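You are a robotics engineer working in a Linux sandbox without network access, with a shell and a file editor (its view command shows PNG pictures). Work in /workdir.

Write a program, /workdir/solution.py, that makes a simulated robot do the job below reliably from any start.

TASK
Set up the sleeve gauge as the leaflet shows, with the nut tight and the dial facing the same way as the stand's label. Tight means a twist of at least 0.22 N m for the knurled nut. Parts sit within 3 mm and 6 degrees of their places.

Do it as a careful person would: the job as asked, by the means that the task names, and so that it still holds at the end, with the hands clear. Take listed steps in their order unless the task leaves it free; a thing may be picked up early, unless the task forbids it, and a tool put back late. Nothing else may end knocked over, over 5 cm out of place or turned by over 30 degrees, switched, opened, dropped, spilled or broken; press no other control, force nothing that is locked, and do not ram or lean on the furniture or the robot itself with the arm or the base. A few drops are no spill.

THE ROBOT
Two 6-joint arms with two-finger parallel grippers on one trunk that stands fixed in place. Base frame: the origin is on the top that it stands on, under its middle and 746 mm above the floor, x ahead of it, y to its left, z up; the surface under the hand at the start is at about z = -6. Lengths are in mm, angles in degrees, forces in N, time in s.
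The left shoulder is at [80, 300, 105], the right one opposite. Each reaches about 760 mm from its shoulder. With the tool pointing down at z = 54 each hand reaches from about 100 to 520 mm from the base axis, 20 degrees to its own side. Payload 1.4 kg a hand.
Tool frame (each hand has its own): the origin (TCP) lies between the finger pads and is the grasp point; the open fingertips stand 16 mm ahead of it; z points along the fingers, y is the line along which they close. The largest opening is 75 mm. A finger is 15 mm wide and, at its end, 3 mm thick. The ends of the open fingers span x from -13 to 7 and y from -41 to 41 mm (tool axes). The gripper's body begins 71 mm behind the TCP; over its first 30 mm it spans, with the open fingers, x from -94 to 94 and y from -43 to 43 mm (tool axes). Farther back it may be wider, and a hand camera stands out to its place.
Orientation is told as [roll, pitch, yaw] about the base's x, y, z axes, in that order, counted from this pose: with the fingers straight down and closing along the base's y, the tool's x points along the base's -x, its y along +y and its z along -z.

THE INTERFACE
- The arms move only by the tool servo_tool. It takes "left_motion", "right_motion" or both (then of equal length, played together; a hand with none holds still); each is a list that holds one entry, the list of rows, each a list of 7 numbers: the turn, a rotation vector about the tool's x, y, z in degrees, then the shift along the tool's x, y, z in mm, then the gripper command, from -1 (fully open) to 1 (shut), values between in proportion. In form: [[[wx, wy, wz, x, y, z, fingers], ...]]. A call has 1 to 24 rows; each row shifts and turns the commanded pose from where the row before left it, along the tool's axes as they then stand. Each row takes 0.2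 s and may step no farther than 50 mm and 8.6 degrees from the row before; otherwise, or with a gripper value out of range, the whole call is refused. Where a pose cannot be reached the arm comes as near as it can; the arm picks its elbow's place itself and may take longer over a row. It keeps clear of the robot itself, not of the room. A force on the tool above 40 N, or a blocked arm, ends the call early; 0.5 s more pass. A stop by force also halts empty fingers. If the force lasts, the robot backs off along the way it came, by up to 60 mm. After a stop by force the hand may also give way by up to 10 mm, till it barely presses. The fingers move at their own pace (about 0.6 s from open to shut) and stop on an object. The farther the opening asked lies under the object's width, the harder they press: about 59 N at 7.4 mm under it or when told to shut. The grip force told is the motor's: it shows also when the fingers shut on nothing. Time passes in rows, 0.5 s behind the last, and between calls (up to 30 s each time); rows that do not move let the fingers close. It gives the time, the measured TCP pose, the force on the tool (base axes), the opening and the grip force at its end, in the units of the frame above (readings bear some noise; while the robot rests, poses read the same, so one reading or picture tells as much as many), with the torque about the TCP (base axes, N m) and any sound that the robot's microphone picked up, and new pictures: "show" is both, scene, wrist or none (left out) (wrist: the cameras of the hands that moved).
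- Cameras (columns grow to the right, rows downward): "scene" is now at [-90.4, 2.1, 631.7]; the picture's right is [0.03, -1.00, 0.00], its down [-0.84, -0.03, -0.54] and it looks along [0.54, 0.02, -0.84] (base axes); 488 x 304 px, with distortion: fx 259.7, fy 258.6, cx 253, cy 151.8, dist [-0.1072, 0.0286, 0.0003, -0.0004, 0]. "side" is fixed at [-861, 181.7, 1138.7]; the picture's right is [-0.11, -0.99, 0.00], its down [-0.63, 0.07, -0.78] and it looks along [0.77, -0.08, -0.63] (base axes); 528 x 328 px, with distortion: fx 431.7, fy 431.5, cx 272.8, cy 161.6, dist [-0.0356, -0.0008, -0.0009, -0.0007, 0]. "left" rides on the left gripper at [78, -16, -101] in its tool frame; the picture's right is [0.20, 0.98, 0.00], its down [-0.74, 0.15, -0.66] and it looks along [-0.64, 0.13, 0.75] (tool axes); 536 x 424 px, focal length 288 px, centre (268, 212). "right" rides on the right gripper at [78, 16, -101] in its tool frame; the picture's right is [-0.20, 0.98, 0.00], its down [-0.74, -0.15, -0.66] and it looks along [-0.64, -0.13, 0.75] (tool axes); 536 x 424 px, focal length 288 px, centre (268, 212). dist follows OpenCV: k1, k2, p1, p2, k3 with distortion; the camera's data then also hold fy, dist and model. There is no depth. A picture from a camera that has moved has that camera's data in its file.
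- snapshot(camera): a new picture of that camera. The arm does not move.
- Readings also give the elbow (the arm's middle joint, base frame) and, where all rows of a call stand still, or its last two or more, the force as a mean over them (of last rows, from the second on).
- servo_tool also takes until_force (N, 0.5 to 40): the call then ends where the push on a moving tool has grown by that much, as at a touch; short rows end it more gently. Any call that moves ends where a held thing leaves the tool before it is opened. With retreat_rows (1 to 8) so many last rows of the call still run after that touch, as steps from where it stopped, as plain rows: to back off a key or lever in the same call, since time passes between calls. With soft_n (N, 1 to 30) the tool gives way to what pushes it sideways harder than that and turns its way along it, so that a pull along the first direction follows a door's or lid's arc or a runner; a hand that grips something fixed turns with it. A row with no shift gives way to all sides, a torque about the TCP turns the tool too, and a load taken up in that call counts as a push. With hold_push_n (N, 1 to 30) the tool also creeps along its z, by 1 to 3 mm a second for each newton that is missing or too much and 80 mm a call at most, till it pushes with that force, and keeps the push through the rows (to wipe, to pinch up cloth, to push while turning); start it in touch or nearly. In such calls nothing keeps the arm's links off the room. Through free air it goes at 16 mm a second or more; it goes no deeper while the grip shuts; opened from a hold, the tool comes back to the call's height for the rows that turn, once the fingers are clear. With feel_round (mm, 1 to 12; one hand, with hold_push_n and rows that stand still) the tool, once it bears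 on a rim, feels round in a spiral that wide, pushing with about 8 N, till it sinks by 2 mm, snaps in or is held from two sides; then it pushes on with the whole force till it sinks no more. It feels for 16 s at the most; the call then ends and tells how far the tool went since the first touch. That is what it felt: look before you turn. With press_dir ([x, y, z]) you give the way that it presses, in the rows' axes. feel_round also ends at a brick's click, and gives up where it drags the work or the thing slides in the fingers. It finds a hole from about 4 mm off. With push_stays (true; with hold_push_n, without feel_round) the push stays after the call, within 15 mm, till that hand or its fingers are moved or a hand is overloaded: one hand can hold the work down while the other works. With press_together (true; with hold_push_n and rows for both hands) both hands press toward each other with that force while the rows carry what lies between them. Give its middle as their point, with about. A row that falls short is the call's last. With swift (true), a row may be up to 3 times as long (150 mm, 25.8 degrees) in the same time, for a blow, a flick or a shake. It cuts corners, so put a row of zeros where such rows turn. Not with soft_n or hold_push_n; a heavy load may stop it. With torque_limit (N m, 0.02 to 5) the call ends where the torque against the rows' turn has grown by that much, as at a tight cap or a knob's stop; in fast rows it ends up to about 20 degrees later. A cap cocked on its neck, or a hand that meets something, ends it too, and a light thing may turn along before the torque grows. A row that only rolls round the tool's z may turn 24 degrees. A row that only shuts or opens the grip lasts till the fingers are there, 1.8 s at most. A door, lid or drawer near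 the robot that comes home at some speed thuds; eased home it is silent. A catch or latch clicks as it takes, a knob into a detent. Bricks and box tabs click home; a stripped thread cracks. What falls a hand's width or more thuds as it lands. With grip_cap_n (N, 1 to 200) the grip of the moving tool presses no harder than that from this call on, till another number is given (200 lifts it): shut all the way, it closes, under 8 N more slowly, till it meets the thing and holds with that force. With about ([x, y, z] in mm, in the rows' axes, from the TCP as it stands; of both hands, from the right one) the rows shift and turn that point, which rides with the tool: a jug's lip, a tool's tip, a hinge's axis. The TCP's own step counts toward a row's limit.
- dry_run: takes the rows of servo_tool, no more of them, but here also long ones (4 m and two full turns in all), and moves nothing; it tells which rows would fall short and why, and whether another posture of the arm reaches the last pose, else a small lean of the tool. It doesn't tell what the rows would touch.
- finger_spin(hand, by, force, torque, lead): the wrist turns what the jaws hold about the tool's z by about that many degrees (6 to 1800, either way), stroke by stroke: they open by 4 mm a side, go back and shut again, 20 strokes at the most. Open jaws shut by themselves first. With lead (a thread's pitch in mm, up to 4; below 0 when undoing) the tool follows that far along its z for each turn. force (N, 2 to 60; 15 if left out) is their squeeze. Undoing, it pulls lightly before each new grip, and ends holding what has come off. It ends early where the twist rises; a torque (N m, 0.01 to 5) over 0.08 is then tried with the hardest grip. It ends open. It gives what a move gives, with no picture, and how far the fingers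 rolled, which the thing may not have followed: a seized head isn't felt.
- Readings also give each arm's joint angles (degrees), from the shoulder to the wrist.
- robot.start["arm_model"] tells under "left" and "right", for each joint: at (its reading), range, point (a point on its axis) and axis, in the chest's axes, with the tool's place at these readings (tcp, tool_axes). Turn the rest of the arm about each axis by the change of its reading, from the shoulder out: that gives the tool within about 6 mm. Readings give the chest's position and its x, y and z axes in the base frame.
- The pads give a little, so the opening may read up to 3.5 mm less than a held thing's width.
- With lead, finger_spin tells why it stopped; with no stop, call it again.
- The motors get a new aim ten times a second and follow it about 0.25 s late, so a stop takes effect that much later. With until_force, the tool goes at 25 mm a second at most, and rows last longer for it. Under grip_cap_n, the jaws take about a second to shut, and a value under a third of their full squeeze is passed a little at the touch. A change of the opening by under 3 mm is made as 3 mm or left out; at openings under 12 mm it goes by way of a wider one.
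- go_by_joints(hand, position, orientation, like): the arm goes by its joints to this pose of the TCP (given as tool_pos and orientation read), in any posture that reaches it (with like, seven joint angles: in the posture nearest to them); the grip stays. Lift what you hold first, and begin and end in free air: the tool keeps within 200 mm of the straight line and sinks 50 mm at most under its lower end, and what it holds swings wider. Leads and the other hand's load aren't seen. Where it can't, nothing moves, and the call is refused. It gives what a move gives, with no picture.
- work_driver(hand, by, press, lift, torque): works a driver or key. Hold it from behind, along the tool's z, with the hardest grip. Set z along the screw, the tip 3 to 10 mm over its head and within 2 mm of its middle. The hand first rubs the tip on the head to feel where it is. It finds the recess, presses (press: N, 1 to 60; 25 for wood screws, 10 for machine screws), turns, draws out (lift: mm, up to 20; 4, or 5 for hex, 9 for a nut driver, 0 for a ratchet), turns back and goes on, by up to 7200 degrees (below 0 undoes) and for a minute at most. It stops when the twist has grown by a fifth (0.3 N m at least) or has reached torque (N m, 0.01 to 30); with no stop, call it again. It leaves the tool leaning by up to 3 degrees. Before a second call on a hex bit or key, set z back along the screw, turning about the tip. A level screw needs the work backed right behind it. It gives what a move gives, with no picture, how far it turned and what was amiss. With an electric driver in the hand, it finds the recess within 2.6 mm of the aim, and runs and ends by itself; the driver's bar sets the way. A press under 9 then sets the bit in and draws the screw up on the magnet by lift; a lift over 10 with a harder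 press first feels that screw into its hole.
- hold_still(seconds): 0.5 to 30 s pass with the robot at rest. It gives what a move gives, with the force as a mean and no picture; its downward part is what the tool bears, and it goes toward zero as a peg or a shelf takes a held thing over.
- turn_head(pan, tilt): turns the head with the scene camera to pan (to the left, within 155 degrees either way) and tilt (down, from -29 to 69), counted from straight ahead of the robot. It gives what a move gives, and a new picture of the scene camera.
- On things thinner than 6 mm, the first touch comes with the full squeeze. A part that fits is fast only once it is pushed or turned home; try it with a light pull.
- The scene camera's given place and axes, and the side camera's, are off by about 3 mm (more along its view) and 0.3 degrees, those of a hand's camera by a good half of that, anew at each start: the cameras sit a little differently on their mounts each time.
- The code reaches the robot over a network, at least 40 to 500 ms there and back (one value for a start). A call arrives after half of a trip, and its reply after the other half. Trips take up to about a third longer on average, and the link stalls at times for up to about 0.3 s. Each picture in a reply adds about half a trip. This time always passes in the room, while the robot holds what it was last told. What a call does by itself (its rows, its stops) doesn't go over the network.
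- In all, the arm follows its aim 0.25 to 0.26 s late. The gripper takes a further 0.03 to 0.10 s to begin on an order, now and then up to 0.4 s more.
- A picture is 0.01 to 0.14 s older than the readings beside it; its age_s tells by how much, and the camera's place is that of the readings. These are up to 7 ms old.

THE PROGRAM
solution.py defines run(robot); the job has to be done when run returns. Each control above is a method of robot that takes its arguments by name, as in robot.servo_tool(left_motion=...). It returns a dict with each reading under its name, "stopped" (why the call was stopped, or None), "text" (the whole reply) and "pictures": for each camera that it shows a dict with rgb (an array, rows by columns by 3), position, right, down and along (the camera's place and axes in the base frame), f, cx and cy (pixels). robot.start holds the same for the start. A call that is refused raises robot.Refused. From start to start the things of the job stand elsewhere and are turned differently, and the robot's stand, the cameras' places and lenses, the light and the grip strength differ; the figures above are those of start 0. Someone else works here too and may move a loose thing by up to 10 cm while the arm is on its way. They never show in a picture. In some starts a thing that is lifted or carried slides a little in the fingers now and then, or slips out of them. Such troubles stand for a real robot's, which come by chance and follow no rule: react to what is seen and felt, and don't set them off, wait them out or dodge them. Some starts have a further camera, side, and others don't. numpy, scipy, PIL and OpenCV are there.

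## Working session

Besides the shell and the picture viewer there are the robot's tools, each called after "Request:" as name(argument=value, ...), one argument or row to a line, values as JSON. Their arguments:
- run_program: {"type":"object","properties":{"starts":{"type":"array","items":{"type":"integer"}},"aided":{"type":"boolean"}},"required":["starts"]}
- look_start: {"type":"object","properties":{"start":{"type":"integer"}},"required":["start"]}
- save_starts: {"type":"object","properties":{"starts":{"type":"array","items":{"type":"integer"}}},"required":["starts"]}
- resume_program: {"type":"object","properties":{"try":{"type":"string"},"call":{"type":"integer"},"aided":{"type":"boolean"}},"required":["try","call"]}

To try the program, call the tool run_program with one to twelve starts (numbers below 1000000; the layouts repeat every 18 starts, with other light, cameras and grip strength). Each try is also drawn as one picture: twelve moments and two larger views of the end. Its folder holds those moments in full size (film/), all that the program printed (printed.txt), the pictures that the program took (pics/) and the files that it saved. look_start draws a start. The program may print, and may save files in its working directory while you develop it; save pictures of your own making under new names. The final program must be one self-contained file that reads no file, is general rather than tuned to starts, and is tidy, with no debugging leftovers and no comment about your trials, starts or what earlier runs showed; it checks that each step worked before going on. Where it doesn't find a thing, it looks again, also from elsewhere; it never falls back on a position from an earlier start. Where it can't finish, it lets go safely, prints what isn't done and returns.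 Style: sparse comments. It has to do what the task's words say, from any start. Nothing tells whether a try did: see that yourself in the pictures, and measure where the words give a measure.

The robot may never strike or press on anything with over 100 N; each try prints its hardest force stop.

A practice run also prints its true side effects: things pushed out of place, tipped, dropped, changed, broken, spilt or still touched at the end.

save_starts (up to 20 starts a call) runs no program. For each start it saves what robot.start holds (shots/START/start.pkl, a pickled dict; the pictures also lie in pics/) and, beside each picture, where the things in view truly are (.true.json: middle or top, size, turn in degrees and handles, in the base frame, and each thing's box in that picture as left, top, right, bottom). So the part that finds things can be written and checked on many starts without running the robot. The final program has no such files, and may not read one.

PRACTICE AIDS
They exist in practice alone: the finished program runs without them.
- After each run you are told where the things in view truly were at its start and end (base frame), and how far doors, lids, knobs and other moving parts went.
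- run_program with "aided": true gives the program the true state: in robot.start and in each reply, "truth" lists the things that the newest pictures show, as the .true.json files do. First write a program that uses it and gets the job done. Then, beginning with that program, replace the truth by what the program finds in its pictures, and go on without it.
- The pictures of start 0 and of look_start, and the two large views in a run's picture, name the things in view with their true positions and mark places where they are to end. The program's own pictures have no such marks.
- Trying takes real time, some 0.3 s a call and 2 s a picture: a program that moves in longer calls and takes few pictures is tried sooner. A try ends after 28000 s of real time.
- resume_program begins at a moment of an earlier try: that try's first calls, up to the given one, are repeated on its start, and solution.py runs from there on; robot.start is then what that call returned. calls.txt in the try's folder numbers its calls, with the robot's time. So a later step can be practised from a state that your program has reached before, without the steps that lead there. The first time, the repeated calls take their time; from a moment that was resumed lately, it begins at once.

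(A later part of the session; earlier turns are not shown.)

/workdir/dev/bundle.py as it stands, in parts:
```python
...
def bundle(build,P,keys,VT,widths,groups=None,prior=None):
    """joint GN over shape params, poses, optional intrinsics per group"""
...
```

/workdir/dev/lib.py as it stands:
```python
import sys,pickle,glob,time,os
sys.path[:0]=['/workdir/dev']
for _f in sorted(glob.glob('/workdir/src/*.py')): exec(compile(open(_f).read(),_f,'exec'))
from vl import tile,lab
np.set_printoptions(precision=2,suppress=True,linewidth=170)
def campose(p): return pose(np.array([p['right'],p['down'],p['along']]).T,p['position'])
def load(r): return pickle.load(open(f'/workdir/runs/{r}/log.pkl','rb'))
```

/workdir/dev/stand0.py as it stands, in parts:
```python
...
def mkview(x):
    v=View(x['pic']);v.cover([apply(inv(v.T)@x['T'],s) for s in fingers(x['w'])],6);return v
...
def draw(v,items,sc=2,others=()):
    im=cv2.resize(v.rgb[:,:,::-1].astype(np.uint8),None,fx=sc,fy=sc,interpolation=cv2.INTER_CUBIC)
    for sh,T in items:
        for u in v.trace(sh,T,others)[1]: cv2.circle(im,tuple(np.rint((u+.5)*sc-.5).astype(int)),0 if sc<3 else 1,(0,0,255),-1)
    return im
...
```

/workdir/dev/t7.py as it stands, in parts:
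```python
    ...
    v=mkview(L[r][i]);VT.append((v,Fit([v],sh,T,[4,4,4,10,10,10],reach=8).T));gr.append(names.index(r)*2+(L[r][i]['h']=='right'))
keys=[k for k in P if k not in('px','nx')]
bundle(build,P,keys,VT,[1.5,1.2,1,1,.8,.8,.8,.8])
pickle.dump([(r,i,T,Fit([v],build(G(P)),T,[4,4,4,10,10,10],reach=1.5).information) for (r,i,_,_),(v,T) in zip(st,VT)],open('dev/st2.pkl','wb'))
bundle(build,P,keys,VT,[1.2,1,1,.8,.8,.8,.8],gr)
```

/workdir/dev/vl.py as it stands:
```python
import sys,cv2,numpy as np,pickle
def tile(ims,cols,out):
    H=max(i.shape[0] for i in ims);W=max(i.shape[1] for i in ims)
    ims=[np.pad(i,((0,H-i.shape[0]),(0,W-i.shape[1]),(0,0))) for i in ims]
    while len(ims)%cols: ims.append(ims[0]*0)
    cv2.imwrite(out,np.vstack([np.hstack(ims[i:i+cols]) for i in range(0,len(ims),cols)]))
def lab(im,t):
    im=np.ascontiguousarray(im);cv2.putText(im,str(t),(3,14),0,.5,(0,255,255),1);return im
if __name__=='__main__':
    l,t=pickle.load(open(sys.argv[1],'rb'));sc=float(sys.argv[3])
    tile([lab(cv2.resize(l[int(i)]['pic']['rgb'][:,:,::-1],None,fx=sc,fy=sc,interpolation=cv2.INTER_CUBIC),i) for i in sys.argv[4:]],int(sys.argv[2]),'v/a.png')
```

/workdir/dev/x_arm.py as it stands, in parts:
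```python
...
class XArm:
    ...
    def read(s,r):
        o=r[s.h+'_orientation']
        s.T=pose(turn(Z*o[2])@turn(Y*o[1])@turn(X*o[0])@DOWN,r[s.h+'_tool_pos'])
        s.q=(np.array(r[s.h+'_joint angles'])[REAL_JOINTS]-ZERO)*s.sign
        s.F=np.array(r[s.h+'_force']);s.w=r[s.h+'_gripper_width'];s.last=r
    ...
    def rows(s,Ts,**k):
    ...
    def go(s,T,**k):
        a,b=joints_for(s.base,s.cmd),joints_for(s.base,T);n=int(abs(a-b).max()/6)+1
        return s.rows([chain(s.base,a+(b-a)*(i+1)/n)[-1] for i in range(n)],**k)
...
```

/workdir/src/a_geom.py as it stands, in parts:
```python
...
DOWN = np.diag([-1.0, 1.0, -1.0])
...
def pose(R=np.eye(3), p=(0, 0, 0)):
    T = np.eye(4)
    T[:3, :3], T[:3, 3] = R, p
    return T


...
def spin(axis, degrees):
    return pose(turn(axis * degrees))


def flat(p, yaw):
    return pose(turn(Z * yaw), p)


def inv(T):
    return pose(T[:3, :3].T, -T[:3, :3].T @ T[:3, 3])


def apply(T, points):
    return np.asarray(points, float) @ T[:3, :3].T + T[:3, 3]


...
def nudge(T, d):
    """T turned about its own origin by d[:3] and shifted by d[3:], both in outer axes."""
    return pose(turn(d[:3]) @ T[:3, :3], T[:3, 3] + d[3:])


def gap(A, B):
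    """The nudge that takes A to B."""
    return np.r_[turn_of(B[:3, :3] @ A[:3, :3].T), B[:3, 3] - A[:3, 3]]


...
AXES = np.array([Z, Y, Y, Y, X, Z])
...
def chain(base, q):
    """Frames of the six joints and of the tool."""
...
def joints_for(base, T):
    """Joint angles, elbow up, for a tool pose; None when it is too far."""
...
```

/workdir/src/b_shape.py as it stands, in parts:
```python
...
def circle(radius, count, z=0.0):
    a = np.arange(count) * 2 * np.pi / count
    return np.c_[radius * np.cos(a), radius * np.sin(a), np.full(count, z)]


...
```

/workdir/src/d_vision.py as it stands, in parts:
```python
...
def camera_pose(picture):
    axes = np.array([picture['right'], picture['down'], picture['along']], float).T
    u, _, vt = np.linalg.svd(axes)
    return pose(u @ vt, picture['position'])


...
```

```bash
cd /workdir; python3 - <<'E'
s=open('dev/t7.py').read()
import re
s=re.sub(r"P=dict\(.*\)\n","P=dict(L=209.2,W=119.2,H=20,ch=1.3,bx=93,by=48,br=5.4,bh=4,px=-50,sx=22.6,sy=28.6,sw=7.8,sl=16,sl2=30,sh=6,sc=1.8,sz=2.5,cx=25,cr=10,cz=64.3,cz2=66.7,cr2=8.2,tr=6,tz=80.5,tz2=82.3,tr2=5,nx=75,nr=5,nz=67.8,nz2=71,nr2=2.9)\n",s,1)
s=s.replace("not in('px','nx')","not in('px','nx','sh')").replace("bundle(build,P,keys,VT,[1.2,1,1,.8,.8,.8,.8],gr)","")
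open('dev/t7.py','w').write(s)
E
python3 dev/t7.py 2>/dev/null
cat > dev/t8.py <<'E'
from lib import *
st=pickle.load(open('dev/st2.pkl','rb'));L={r:load(r)[0] for r in set(s[0] for s in st)}
def torque(q):
    F=chain(np.zeros(3),q);ms=[(1,(0,0,130),1.2),(2,(120,0,50),1.),(3,(0,0,-50),.45),(4,(0,0,-35),.4),(5,(0,0,-90),.7)]
    return np.array([sum(np.cross(apply(F[k],c)-F[j][:3,3],-Z*9.81e-3*m)@(F[j][:3,:3]@AXES[j]) for k,c,m in ms if k>=j) for j in range(6)])
for r in('004_start0','004_start10'):
  for h in('left','right'):
    base=np.array([60,300 if h=='left' else -300,105.]);D=[]
    for rr,i,T,I in st:
        x=L[rr][i]
        if rr==r and x['h']==h:
            C=camera_pose(x['pic']);q=joints_for(base,x['T']);D.append((q,inv(x['T'])@C,inv(C)@T,np.linalg.cholesky(np.linalg.inv(np.linalg.inv(I)*3+np.diag([.05]*3+[.1]*3)**2)).T,torque(q),np.sign(joints_for(base,x['cmd'])-q)))
    for name,use in(('off',[]),('+sag',[0]),('+sag+gain',[0,1]),('+sag+sign',[0,2]),('+sag+dir',[0,3]),('sag+tilt',[0,4]),('all',[0,1,2,3,4])):
        def res(p,raw=False):
            e=p[16:].reshape(5,6)*np.isin(range(5),use)[:,None];S=nudge(flat(p[:3],p[3]),np.r_[e[4,:2],0,0,0,0]);out=[]
            for q,M,Tc,W,tq,sg in D:
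                T=chain(base,q+p[4:10]+e[0]*tq+e[1]*q/100+e[2]*np.tanh(tq*20)+e[3]*sg)[-1]@nudge(M,p[10:16])@pose(Tc[:3,:3],Tc[:3,3]*(1+e[4,2]/100))
                out.append(gap(S,T) if raw else W@gap(S,T))
            return np.array(out) if raw else np.r_[np.ravel(out),p[4:10]/2,p[10:13]/.2,p[13:16]/1.5,p[16:]/2]
        s=least_squares(res,np.r_[300,30,10,-80,np.zeros(42)],loss='soft_l1',f_scale=2,max_nfev=15);p=s.x
        print(r,h,name,round(s.cost,1),'rms',np.sqrt((res(p,True)**2).mean(0)))
        if name in('+sag','all'): print('    S',p[:4],'off',p[4:10],'mount',p[10:16],'\n   ',*p[16:].reshape(5,6)[use])
E
time python3 dev/t8.py
```

```text
{'L': 209.09, 'W': 119.21, 'H': 20.65, 'ch': 1.74, 'bx': 93.0, 'by': 48.03, 'br': 5.44, 'bh': 4.03, 'sx': 24.7, 'sy': 30.8, 'sw': 5.57, 'sl': 15.72, 'sl2': 29.7, 'sc': -0.49, 'sz': 6.12, 'cx': 24.96, 'cr': 9.85, 'cz': 64.22, 'cz2': 66.64, 'cr2': 8.18, 'tr': 5.27, 'tz': 81.89, 'tz2': 82.15, 'tr2': 4.99, 'nr': 4.83, 'nz': 67.7, 'nz2': 70.92, 'nr2': 2.81} score 0.572 0.45
004_start0 left off 1064.7 rms [0.46 0.32 0.2  1.81 1.69 2.34]
004_start0 left +sag 1034.9 rms [1.77 0.53 0.24 1.63 1.15 1.86]
    S [299.57  31.98  10.45 -82.  ] off [-4.23  2.84 -0.62 -3.06  1.72  0.74] mount [-0.2   0.36 -0.4  -0.49 -0.03  1.09] 
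    [-0.   -0.17 -0.11  1.13 -2.55  0.  ]
004_start0 left +sag+gain 2109.6 rms [2.03 1.22 0.64 3.27 3.43 3.73]
004_start0 left +sag+sign 822.8 rms [0.77 0.75 0.28 1.36 1.37 1.61]
004_start0 left +sag+dir 1288.2 rms [1.97 0.61 0.56 2.12 1.5  3.16]
004_start0 left sag+tilt 364.2 rms [0.26 0.31 0.19 0.81 0.81 0.97]
004_start0 left all 1739.6 rms [1.74 0.75 0.79 2.61 2.65 3.92]
    S [300.06  30.69  10.24 -80.68] off [-2.43  1.01 -0.37 -1.53 -0.17  0.44] mount [-0.26  0.72 -0.4   0.03 -0.01  0.28] 
    [-0.    0.03 -0.29  0.79 -0.38  0.  ] [ 0.9  -0.45  0.75 -0.1   0.3  -0.14] [ 0.    1.01 -0.37 -0.82 -0.5   0.  ] [-0.15 -0.21  0.12  0.08  0.08 -0.28] [-0.92  0.76  0.63  0.    0.    0.  ]
004_start0 right off 2491.2 rms [0.93 2.51 0.45 4.17 2.9  3.53]
004_start0 right +sag 715.4 rms [1.06 1.18 0.45 0.67 0.9  1.31]
    S [304.03  35.42  12.14 -80.14] off [ 0.42 -9.02  1.8  -3.56 -1.61  1.1 ] mount [ 0.56 -0.27 -1.1   1.23  0.57 -1.5 ] 
    [0.   0.57 0.61 0.12 5.53 0.  ]
004_start0 right +sag+gain 1613.4 rms [1.63 2.35 0.6  1.11 1.64 3.94]
004_start0 right +sag+sign 901.0 rms [1.15 1.51 0.48 0.85 1.04 1.15]
004_start0 right +sag+dir 2515.8 rms [1.91 3.02 0.3  3.   2.72 4.69]
004_start0 right sag+tilt 827.7 rms [0.73 0.86 0.47 1.44 1.26 1.18]
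004_start0 right all 949.7 rms [0.81 0.6  0.49 2.2  1.87 1.62]
    S [300.56  31.01  10.12 -80.62] off [-0.37 -1.68  0.31 -0.25 -1.26  1.03] mount [ 0.6  -0.88 -0.51  0.05 -0.17 -0.57] 
    [-0.    0.23  0.23 -0.33  1.69 -0.  ] [ 1.06  0.85 -1.03 -0.21 -1.34 -0.17] [-0.   -1.68  0.31 -0.25  0.33  0.  ] [-0.29  0.01  0.1   0.02 -0.14  0.09] [-2.58  2.95 -1.37  0.    0.    0.  ]
004_start10 left off 1794.5 rms [0.64 1.4  0.25 2.63 2.81 3.21]
004_start10 left +sag 3127.4 rms [1.04 3.06 0.5  3.17 4.96 6.43]
    S [300.36  29.42   9.94 -81.26] off [ 2.03 -0.99  0.44  1.04  1.29  1.35] mount [ 0.13 -0.92 -1.1   0.   -0.1  -0.35] 
    [ 0.   -0.1   0.62 -0.52  1.09  0.  ]
004_start10 left +sag+gain 3772.3 rms [1.09 3.1  0.86 3.51 4.86 8.13]
004_start10 left +sag+sign 2127.0 rms [1.02 2.97 0.27 2.67 2.99 3.25]
004_start10 left +sag+dir 1619.7 rms [1.28 2.31 0.24 2.28 2.33 3.48]
004_start10 left sag+tilt 2702.5 rms [0.79 2.34 0.72 3.16 4.52 5.54]
004_start10 left all 1845.3 rms [0.63 2.18 0.55 2.18 2.98 4.38]
    S [300.24  29.64   9.96 -81.31] off [ 1.7  -0.71  0.32  0.66  1.51  1.28] mount [ 0.2  -0.83 -0.99 -0.05 -0.11 -0.19] 
    [ 0.   -0.1   0.6  -0.36  0.49  0.  ] [-0.5   0.32 -0.61  0.1  -0.38 -0.2 ] [ 0.   -0.71  0.32  0.46  0.76 -0.  ] [-0.11  0.37 -0.22 -0.11  0.02  0.1 ] [ 0.71  0.79 -0.51  0.    0.    0.  ]
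004_start10 right off 271.6 rms [0.19 0.3  0.17 0.72 0.7  0.52]
004_start10 right +sag 1952.7 rms [1.44 1.52 0.17 1.89 1.89 5.48]
    S [300.2   29.61  10.12 -80.17] off [ 2.82  0.35 -0.21 -0.94  0.96  0.38] mount [ 0.14  0.77 -0.2   0.07 -0.07  0.15] 
    [ 0.    0.44 -0.62 -0.16  0.01  0.  ]
004_start10 right +sag+gain 411.4 rms [0.62 0.35 0.2  1.01 0.68 0.75]
004_start10 right +sag+sign 1350.1 rms [1.6  0.93 0.28 1.36 1.31 3.6 ]
004_start10 right +sag+dir 989.5 rms [1.16 0.88 0.28 1.01 1.04 2.9 ]
004_start10 right sag+tilt 1421.7 rms [1.06 0.75 0.22 1.69 1.76 4.42]
004_start10 right all 1054.3 rms [1.16 0.59 0.25 1.45 1.2  3.08]
    S [300.16  29.62  10.1  -80.14] off [ 2.52  0.34 -0.17 -0.74  0.8   0.33] mount [ 0.07  0.83 -0.27  0.09 -0.    0.15] 
    [-0.    0.3  -0.43 -0.01 -0.13 -0.  ] [ 1.09 -0.13  0.29 -0.    0.11 -0.03] [-0.    0.34 -0.17 -0.74 -0.26 -0.  ] [-0.08 -0.35  0.01 -0.01  0.1  -0.11] [0.52 0.77 0.27 0.   0.   0.  ]<stdin>:3: DeprecationWarning: 'count' is passed as positional argument

real	0m33.650s
user	1m0.520s
sys	0m0.143s
```

```bash
cd /workdir; cat >> dev/lib.py <<'E'
def gn(res,p,n=6,c=3):
    p=np.array(p,float)
    for it in range(n):
        r=res(p)
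        if it<3: J=np.array([(res(p+1e-3*e)-r)*1e3 for e in np.eye(len(p))]).T
        w=1/np.sqrt(1+(r/c)**2) if it>1 else np.ones(len(r))
        p=p-np.linalg.solve(J.T@(J*w[:,None]),J.T@(w*r))
    r=res(p);return p,(c*c*(np.sqrt(1+(r/c)**2)-1)).sum()
E
python3 - <<'E'
s=open('dev/t8.py').read()
s=s.replace("s=least_squares(res,np.r_[300,30,10,-80,np.zeros(42)],loss='soft_l1',f_scale=2,max_nfev=15);p=s.x","p,cost=gn(res,np.r_[300,30,10,-80,np.zeros(42)])").replace("s.cost","cost").replace("('+sag','all')","('all',)")
open('dev/t8.py','w').write(s)
E
export OMP_NUM_THREADS=1; time python3 dev/t8.py
```

```text
004_start0 left off 273.0 rms [0.18 0.35 0.17 0.55 0.64 0.6 ]
004_start0 left +sag 242.5 rms [0.19 0.34 0.17 0.55 0.5  0.47]
004_start0 left +sag+gain 223.8 rms [0.15 0.32 0.16 0.57 0.47 0.49]
004_start0 left +sag+sign 201.4 rms [0.19 0.32 0.17 0.48 0.39 0.46]
004_start0 left +sag+dir 190.7 rms [0.17 0.31 0.12 0.49 0.48 0.48]
004_start0 left sag+tilt 201.5 rms [0.16 0.19 0.18 0.55 0.48 0.44]
004_start0 left all 119.9 rms [0.09 0.14 0.11 0.45 0.37 0.39]
    S [305.4   67.89  18.7  -79.33] off [ 0.02  0.02  0.84 -0.14  2.01 -0.61] mount [-0.17  0.01 -0.01 -0.27  0.5  -1.51] 
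    [ 0.    0.01 -0.4   0.19 -0.63  0.  ] [-0.29 -0.2  -0.17 -1.13 -0.58  0.02] [0.   0.02 0.84 0.04 0.15 0.  ] [-0.09  0.    0.   -0.02 -0.04 -0.05] [ 0.06  0.97 -0.61  0.    0.    0.  ]
004_start0 right off 231.3 rms [0.14 0.22 0.16 0.62 0.61 0.64]
004_start0 right +sag 225.5 rms [0.12 0.24 0.17 0.62 0.58 0.57]
004_start0 right +sag+gain 200.0 rms [0.11 0.22 0.15 0.6  0.49 0.45]
004_start0 right +sag+sign 219.6 rms [0.12 0.24 0.17 0.58 0.56 0.58]
004_start0 right +sag+dir 83.5 rms [0.09 0.21 0.08 0.32 0.36 0.52]
004_start0 right sag+tilt 194.3 rms [0.11 0.14 0.16 0.62 0.52 0.56]
004_start0 right all 51.2 rms [0.1  0.09 0.07 0.29 0.32 0.5 ]
    S [315.02  62.18   9.74 -79.22] off [ 0.86 -0.08 -0.12 -2.35 -1.55  2.47] mount [ 0.22 -0.04 -0.05 -0.87  0.65  1.  ] 
    [0.   0.06 0.04 0.44 0.04 0.  ] [ 0.41  0.38  0.89  0.87 -0.06 -0.02] [ 0.   -0.08 -0.12 -1.76  0.05  0.  ] [-0.16 -0.04 -0.01  0.   -0.08 -0.03] [ 0.01  0.57 -0.65  0.    0.    0.  ]
004_start10 left off 173.6 rms [0.24 0.25 0.14 0.54 0.4  0.48]
004_start10 left +sag 146.8 rms [0.16 0.31 0.15 0.45 0.32 0.36]
004_start10 left +sag+gain 144.8 rms [0.16 0.3  0.15 0.45 0.33 0.35]
004_start10 left +sag+sign 140.7 rms [0.17 0.31 0.15 0.45 0.3  0.35]
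004_start10 left +sag+dir 109.1 rms [0.17 0.31 0.13 0.32 0.32 0.34]
004_start10 left sag+tilt 130.9 rms [0.13 0.21 0.14 0.45 0.32 0.32]
004_start10 left all 74.2 rms [0.1  0.18 0.1  0.31 0.27 0.28]
    S [313.36   6.95  15.26 -83.23] off [ 0.59  0.19 -0.12  0.55  2.27  1.91] mount [-0.13  0.03 -0.01 -1.25 -0.18  2.56] 
    [ 0.    0.   -0.09  0.04  0.27  0.  ] [-0.38  0.19 -0.29 -1.69 -0.89  0.08] [ 0.    0.19 -0.12  0.08  0.07  0.  ] [-0.02 -0.03  0.   -0.01  0.06 -0.05] [ 0.18  0.74 -0.51  0.    0.    0.  ]
004_start10 right off 327.9 rms [0.21 0.29 0.17 0.65 0.75 0.51]
004_start10 right +sag 315.2 rms [0.18 0.34 0.16 0.64 0.77 0.51]
004_start10 right +sag+gain 312.2 rms [0.19 0.32 0.16 0.66 0.73 0.51]
004_start10 right +sag+sign 312.4 rms [0.18 0.33 0.16 0.61 0.79 0.51]
004_start10 right +sag+dir 94.9 rms [0.2  0.24 0.09 0.27 0.33 0.41]
004_start10 right sag+tilt 222.8 rms [0.14 0.17 0.19 0.52 0.64 0.51]
004_start10 right all 41.4 rms [0.09 0.1  0.06 0.25 0.24 0.37]
    S [306.24   4.36  16.28 -83.46] off [ 1.2   0.    0.43 -0.19 -0.65 -0.83] mount [ 0.08  0.07 -0.01 -0.6   0.21  0.21] 
    [ 0.   -0.01 -0.05  0.31  0.33  0.  ] [ 0.02 -0.06 -0.63 -0.14  0.61  0.01] [ 0.    0.    0.43 -1.62  0.06  0.  ] [-0.15 -0.04 -0.02 -0.01 -0.03 -0.06] [ 0.68  0.51 -1.78  0.    0.    0.  ]
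real	0m10.252s
user	0m10.148s
sys	0m0.096s
```

```bash
cd /workdir
cat > dev/x_fric.py <<'E'
def run(robot):
    rng=np.random.default_rng(0);log=[]
    for h in('left','right'):
        a=XArm(robot,h);s=np.sign(a.base[1])
        T=flat([380,s*480,120],s*30)@pose(DOWN)@spin(Y,-10);a.go(T);q0=joints_for(a.base,T)
        d=np.array([.27,.7,.7,.5,.45,.4])
        for i in range(110):
            q=joints_for(a.base,a.T)
            sg=np.sign(rng.normal(size=6)+(q0-q)*.4)
            want=sg*rng.choice([0,.15,.3,.6,1.2,3])*rng.uniform(.6,1.4,6);n=rng.choice([1,4])
            Ts=[chain(a.base,q+sg*d+want*(k+1)/n)[-1] for k in range(n)]
            a.rows(Ts);q1=joints_for(a.base,a.T)
            a.read(robot.hold_still(seconds=.5))
            log.append((h,n,q,joints_for(a.base,a.cmd),q1,joints_for(a.base,a.T),a.q.copy()))
    pickle.dump(log,open('log.pkl','wb'))
E
cat src/a_geom.py dev/x_arm.py dev/x_fric.py > solution.py
cat > dev/t9.py <<'E'
from lib import *
ims=[]
for r in sorted(glob.glob('runs/007*')):
    l=load(r[5:])
    for h in('left','right'):
        D=[x for x in l if x[0]==h];n=np.array([x[1] for x in D]);q,c,q1,q2,qr=[np.array([x[k] for x in D]) for k in(2,3,4,5,6)]
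        print(r,h,'late',np.sqrt(((q2-q1)**2).mean(0)),'read',(qr-q2).std(0))
        for j in range(6):
            im=np.full((260,300,3),255,np.uint8);im[130]=0;im[:,150]=0;im[0]=im[:,0]=0;im[[30,80,180,230]]=200
            for a,b,k in zip(c[:,j]-q[:,j],c[:,j]-q2[:,j],n): cv2.circle(im,(int(150+a*32),int(130-b*100)),2,(255,0,0) if k==1 else(0,0,255),-1)
            ims.append(im)
tile(ims,6,'v/a.png')
E
```

```text
(no output)
```

Request:
run_program(
  starts=[1,2,5],
  aided=true,
)

```text
start 1: the program ran to its end; ended at 556 s after 442 calls; force stops 0; side effects: none; picture: runs/007_start1/film.png
truly, at the start (base frame, mm): vee block middle [151.0, -7.0, 6.0], turned 123.0 degrees; test sleeve middle [260.0, 383.0, 20.0], turned -95.0 degrees; brass spacer middle [280.0, 213.0, 19.0], turned -66.0 degrees; gauge arm middle [144.0, -155.0, -3.0], turned 109.0 degrees; thick washer middle [355.0, -251.0, 16.0], turned -95.0 degrees; dial gauge middle [426.0, 20.0, 0.0], turned 89.0 degrees; knurled nut middle [432.0, 141.0, 0.0], turned 36.0 degrees; dial holder middle [358.0, -211.0, 6.0], turned -95.0 degrees; sleeve rest middle [260.0, 383.0, 2.0], turned -95.0 degrees; leaflet middle [622.0, 92.0, 124.0], turned -89.0 degrees
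truly, at the end (base frame, mm): vee block middle [151.0, -7.0, 6.0], turned 123.0 degrees; test sleeve middle [260.0, 383.0, 20.0], turned -95.0 degrees; brass spacer middle [280.0, 213.0, 19.0], turned -66.0 degrees; gauge arm middle [144.0, -155.0, -3.0], turned 109.0 degrees; thick washer middle [355.0, -251.0, 16.0], turned -95.0 degrees; dial gauge middle [426.0, 20.0, 0.0], turned 89.0 degrees; knurled nut middle [432.0, 141.0, 0.0], turned 36.0 degrees; sleeve rest middle [260.0, 383.0, 2.0], turned -95.0 degrees; dial holder middle [358.0, -211.0, 6.0], turned -95.0 degrees

start 2: the program ran to its end; ended at 544 s after 442 calls; force stops 0; side effects: none; picture: runs/007_start2/film.png
truly, at the start (base frame, mm): vee block middle [275.0, 216.0, 11.0], turned 164.0 degrees; test sleeve middle [373.0, 306.0, 25.0], turned -113.0 degrees; brass spacer middle [188.0, 154.0, 24.0], turned 86.0 degrees; gauge arm middle [259.0, -311.0, 2.0], turned -35.0 degrees; thick washer middle [446.0, -147.0, 21.0], turned -55.0 degrees; dial gauge middle [109.0, 84.0, 5.0], turned 123.0 degrees; knurled nut middle [392.0, 120.0, 5.0], turned 49.0 degrees; sleeve rest middle [373.0, 306.0, 7.0], turned -113.0 degrees; dial holder middle [423.0, -114.0, 11.0], turned -55.0 degrees; leaflet middle [642.0, 121.0, 129.0], turned -73.0 degrees
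truly, at the end (base frame, mm): vee block middle [275.0, 216.0, 11.0], turned 164.0 degrees; test sleeve middle [373.0, 306.0, 25.0], turned -113.0 degrees; brass spacer middle [188.0, 154.0, 24.0], turned 86.0 degrees; gauge arm middle [259.0, -311.0, 2.0], turned -35.0 degrees; thick washer middle [446.0, -147.0, 21.0], turned -55.0 degrees; dial gauge middle [109.0, 84.0, 5.0], turned 123.0 degrees; knurled nut middle [392.0, 120.0, 5.0], turned 49.0 degrees; sleeve rest middle [373.0, 306.0, 7.0], turned -113.0 degrees; dial holder middle [423.0, -114.0, 11.0], turned -55.0 degrees

start 5: the program ran to its end; ended at 586 s after 442 calls; force stops 0; side effects: none; picture: runs/007_start5/film.png
truly, at the start (base frame, mm): vee block middle [509.0, 55.0, 10.0], turned -145.0 degrees; test sleeve middle [286.0, 381.0, 23.0], turned -119.0 degrees; brass spacer middle [444.0, -33.0, 22.0], turned 93.0 degrees; gauge arm middle [286.0, -200.0, 1.0], turned -20.0 degrees; thick washer middle [506.0, -244.0, 20.0], turned -91.0 degrees; dial gauge middle [407.0, 186.0, 4.0], turned 155.0 degrees; knurled nut middle [386.0, -105.0, 4.0], turned 131.0 degrees; sleeve rest middle [286.0, 381.0, 6.0], turned -119.0 degrees; dial holder middle [506.0, -204.0, 10.0], turned -91.0 degrees; leaflet middle [671.0, -18.0, 127.0], turned -85.0 degrees
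truly, at the end (base frame, mm): vee block middle [509.0, 55.0, 10.0], turned -145.0 degrees; test sleeve middle [286.0, 381.0, 23.0], turned -119.0 degrees; brass spacer middle [444.0, -33.0, 22.0], turned 93.0 degrees; gauge arm middle [286.0, -200.0, 1.0], turned -20.0 degrees; thick washer middle [506.0, -244.0, 20.0], turned -91.0 degrees; dial gauge middle [407.0, 186.0, 4.0], turned 155.0 degrees; knurled nut middle [386.0, -105.0, 4.0], turned 131.0 degrees; sleeve rest middle [286.0, 381.0, 6.0], turned -119.0 degrees; dial holder middle [506.0, -204.0, 10.0], turned -91.0 degrees
```

```bash
cd /workdir; python3 dev/t9.py
```

```text
runs/007_start1 left late [0.04 0.05 0.07 0.06 0.06 0.04] read [0.03 0.05 0.07 0.05 0.04 0.05]
runs/007_start1 right late [0.03 0.05 0.08 0.06 0.05 0.04] read [0.03 0.05 0.07 0.06 0.04 0.04]
runs/007_start2 left late [0.04 0.03 0.06 0.04 0.05 0.04] read [0.04 0.05 0.06 0.05 0.04 0.04]
runs/007_start2 right late [0.03 0.06 0.07 0.05 0.05 0.04] read [0.04 0.05 0.07 0.06 0.05 0.05]
runs/007_start5 left late [0.03 0.06 0.06 0.06 0.06 0.05] read [0.03 0.04 0.06 0.05 0.05 0.04]
runs/007_start5 right late [0.03 0.04 0.06 0.05 0.05 0.06] read [0.04 0.05 0.07 0.06 0.04 0.04]
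```

View /workdir/v/a.png

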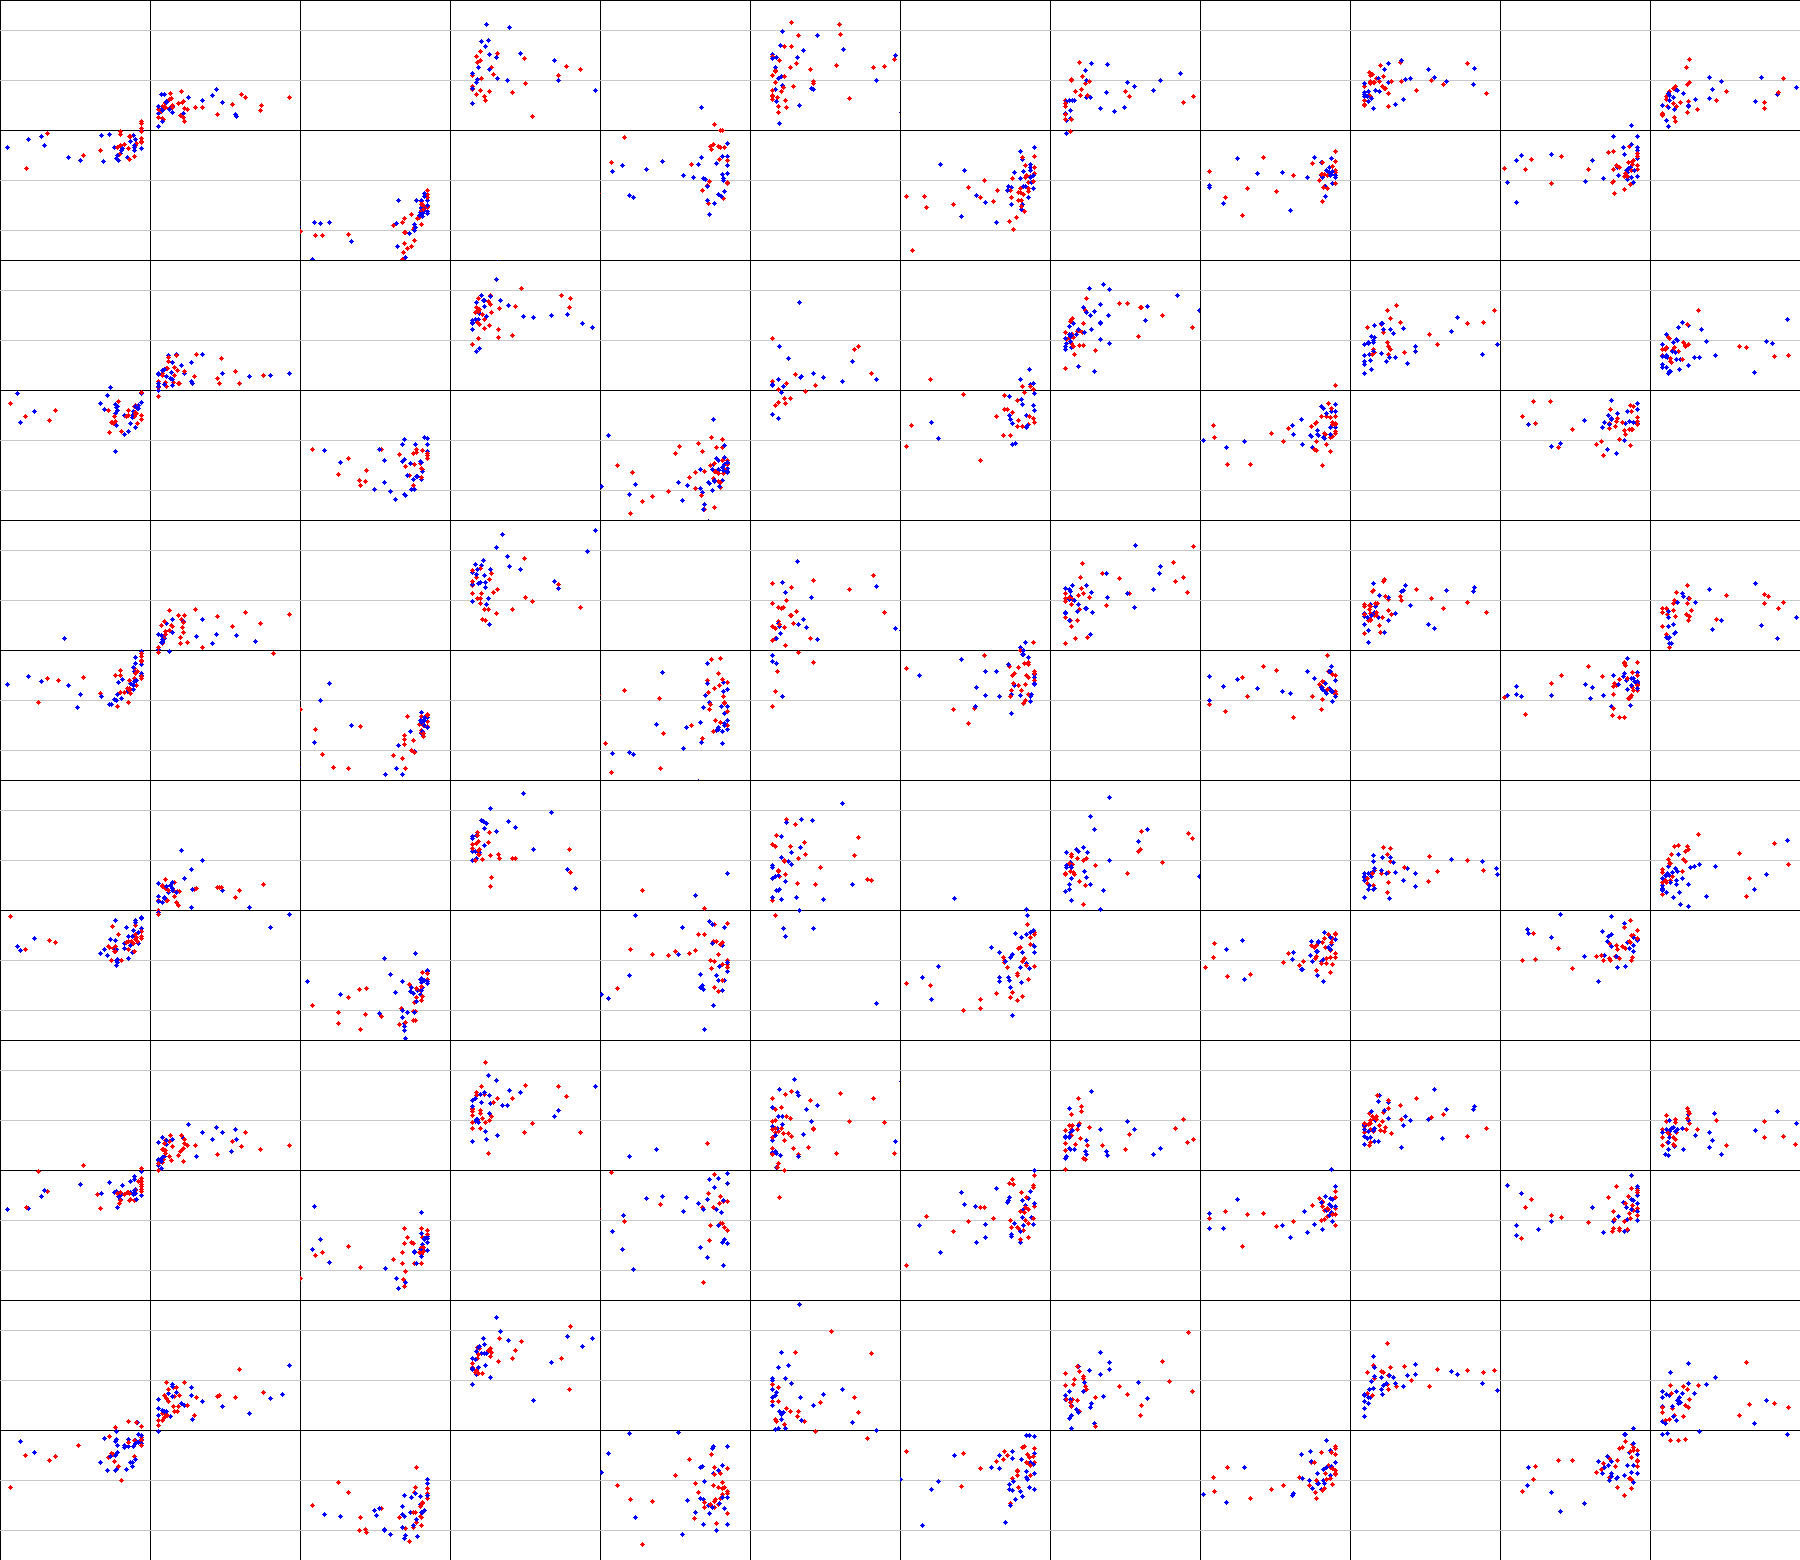

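```bash
cd /workdir; cat > dev/x_fric.py <<'E'
def run(robot):
    log=[]
    a=XArm(robot,'right');s=np.sign(a.base[1])
    T=flat([380,s*480,120],s*30)@pose(DOWN)@spin(Y,-10);a.go(T);q0=joints_for(a.base,T);c=q0.copy()
    for v,n in ((np.array([0,0,0,.1,.1,.1]),1),(np.array([.06,.13,-.13,0,0,0]),1),(np.array([.1,.3,.4,-.7,.15,.15]),3)):
        for sg,m in((1,14),(-1,26),(1,14)):
            for i in range(m):
                a.rows([chain(a.base,c+v*sg*(k+1)/n)[-1] for k in range(n)]);c=c+v*sg
                log.append((c-q0,joints_for(a.base,a.T)-q0,a.q-q0))
    pickle.dump(log,open('log.pkl','wb'))
E
cat src/a_geom.py dev/x_arm.py dev/x_fric.py > solution.py
cat > dev/t9.py <<'E'
from lib import *
ims=[]
for j in range(6):
  for r in sorted(glob.glob('runs/008*')):
    l=np.array(load(r[5:]))
    im=np.full((220,830,3),255,np.uint8);im[110]=0;im[0]=im[:,0]=0;im[[30,70,150,190]]=200
    for y,col in((l[:,0,j]-l[:,1,j],(255,0,0)),(np.r_[0,np.diff(l[:,1,j])],(0,0,255))):
        cv2.polylines(im,[np.c_[np.arange(len(y))*5+5,110-y*80].astype(np.int32)],False,col,1)
    ims.append(im)
tile(ims,2,'v/a.png')
E
```

```text
(no output)
```

Request:
run_program(
  starts=[1,2],
  aided=true,
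)

```text
start 1: the program ran to its end; ended at 177 s after 163 calls; force stops 0; side effects: none; picture: runs/008_start1/film.png
truly, at the start (base frame, mm): vee block middle [151.0, -7.0, 6.0], turned 123.0 degrees; test sleeve middle [260.0, 383.0, 20.0], turned -95.0 degrees; brass spacer middle [280.0, 213.0, 19.0], turned -66.0 degrees; gauge arm middle [144.0, -155.0, -3.0], turned 109.0 degrees; thick washer middle [355.0, -251.0, 16.0], turned -95.0 degrees; dial gauge middle [426.0, 20.0, 0.0], turned 89.0 degrees; knurled nut middle [432.0, 141.0, 0.0], turned 36.0 degrees; dial holder middle [358.0, -211.0, 6.0], turned -95.0 degrees; sleeve rest middle [260.0, 383.0, 2.0], turned -95.0 degrees; leaflet middle [622.0, 92.0, 124.0], turned -89.0 degrees
truly, at the end (base frame, mm): vee block middle [151.0, -7.0, 6.0], turned 123.0 degrees; test sleeve middle [260.0, 383.0, 20.0], turned -95.0 degrees; brass spacer middle [280.0, 213.0, 19.0], turned -66.0 degrees; gauge arm middle [144.0, -155.0, -3.0], turned 109.0 degrees; thick washer middle [355.0, -251.0, 16.0], turned -95.0 degrees; dial gauge middle [426.0, 20.0, 0.0], turned 89.0 degrees; knurled nut middle [432.0, 141.0, 0.0], turned 36.0 degrees; sleeve rest middle [260.0, 383.0, 2.0], turned -95.0 degrees; leaflet middle [622.0, 92.0, 124.0], turned -89.0 degrees; dial holder middle [358.0, -211.0, 6.0], turned -95.0 degrees

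start 2: the program ran to its end; ended at 173 s after 163 calls; force stops 0; side effects: none; picture: runs/008_start2/film.png
truly, at the start (base frame, mm): vee block middle [275.0, 216.0, 11.0], turned 164.0 degrees; test sleeve middle [373.0, 306.0, 25.0], turned -113.0 degrees; brass spacer middle [188.0, 154.0, 24.0], turned 86.0 degrees; gauge arm middle [259.0, -311.0, 2.0], turned -35.0 degrees; thick washer middle [446.0, -147.0, 21.0], turned -55.0 degrees; dial gauge middle [109.0, 84.0, 5.0], turned 123.0 degrees; knurled nut middle [392.0, 120.0, 5.0], turned 49.0 degrees; sleeve rest middle [373.0, 306.0, 7.0], turned -113.0 degrees; dial holder middle [423.0, -114.0, 11.0], turned -55.0 degrees; leaflet middle [642.0, 121.0, 129.0], turned -73.0 degrees
truly, at the end (base frame, mm): vee block middle [275.0, 216.0, 11.0], turned 164.0 degrees; test sleeve middle [373.0, 306.0, 25.0], turned -113.0 degrees; brass spacer middle [188.0, 154.0, 24.0], turned 86.0 degrees; gauge arm middle [259.0, -311.0, 2.0], turned -35.0 degrees; thick washer middle [446.0, -147.0, 21.0], turned -55.0 degrees; dial gauge middle [109.0, 84.0, 5.0], turned 123.0 degrees; knurled nut middle [392.0, 120.0, 5.0], turned 49.0 degrees; sleeve rest middle [373.0, 306.0, 7.0], turned -113.0 degrees; leaflet middle [642.0, 121.0, 129.0], turned -73.0 degrees; dial holder middle [423.0, -114.0, 11.0], turned -55.0 degrees
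```

```bash
cd /workdir; python3 dev/t9.py
```

```text
(no output)
```

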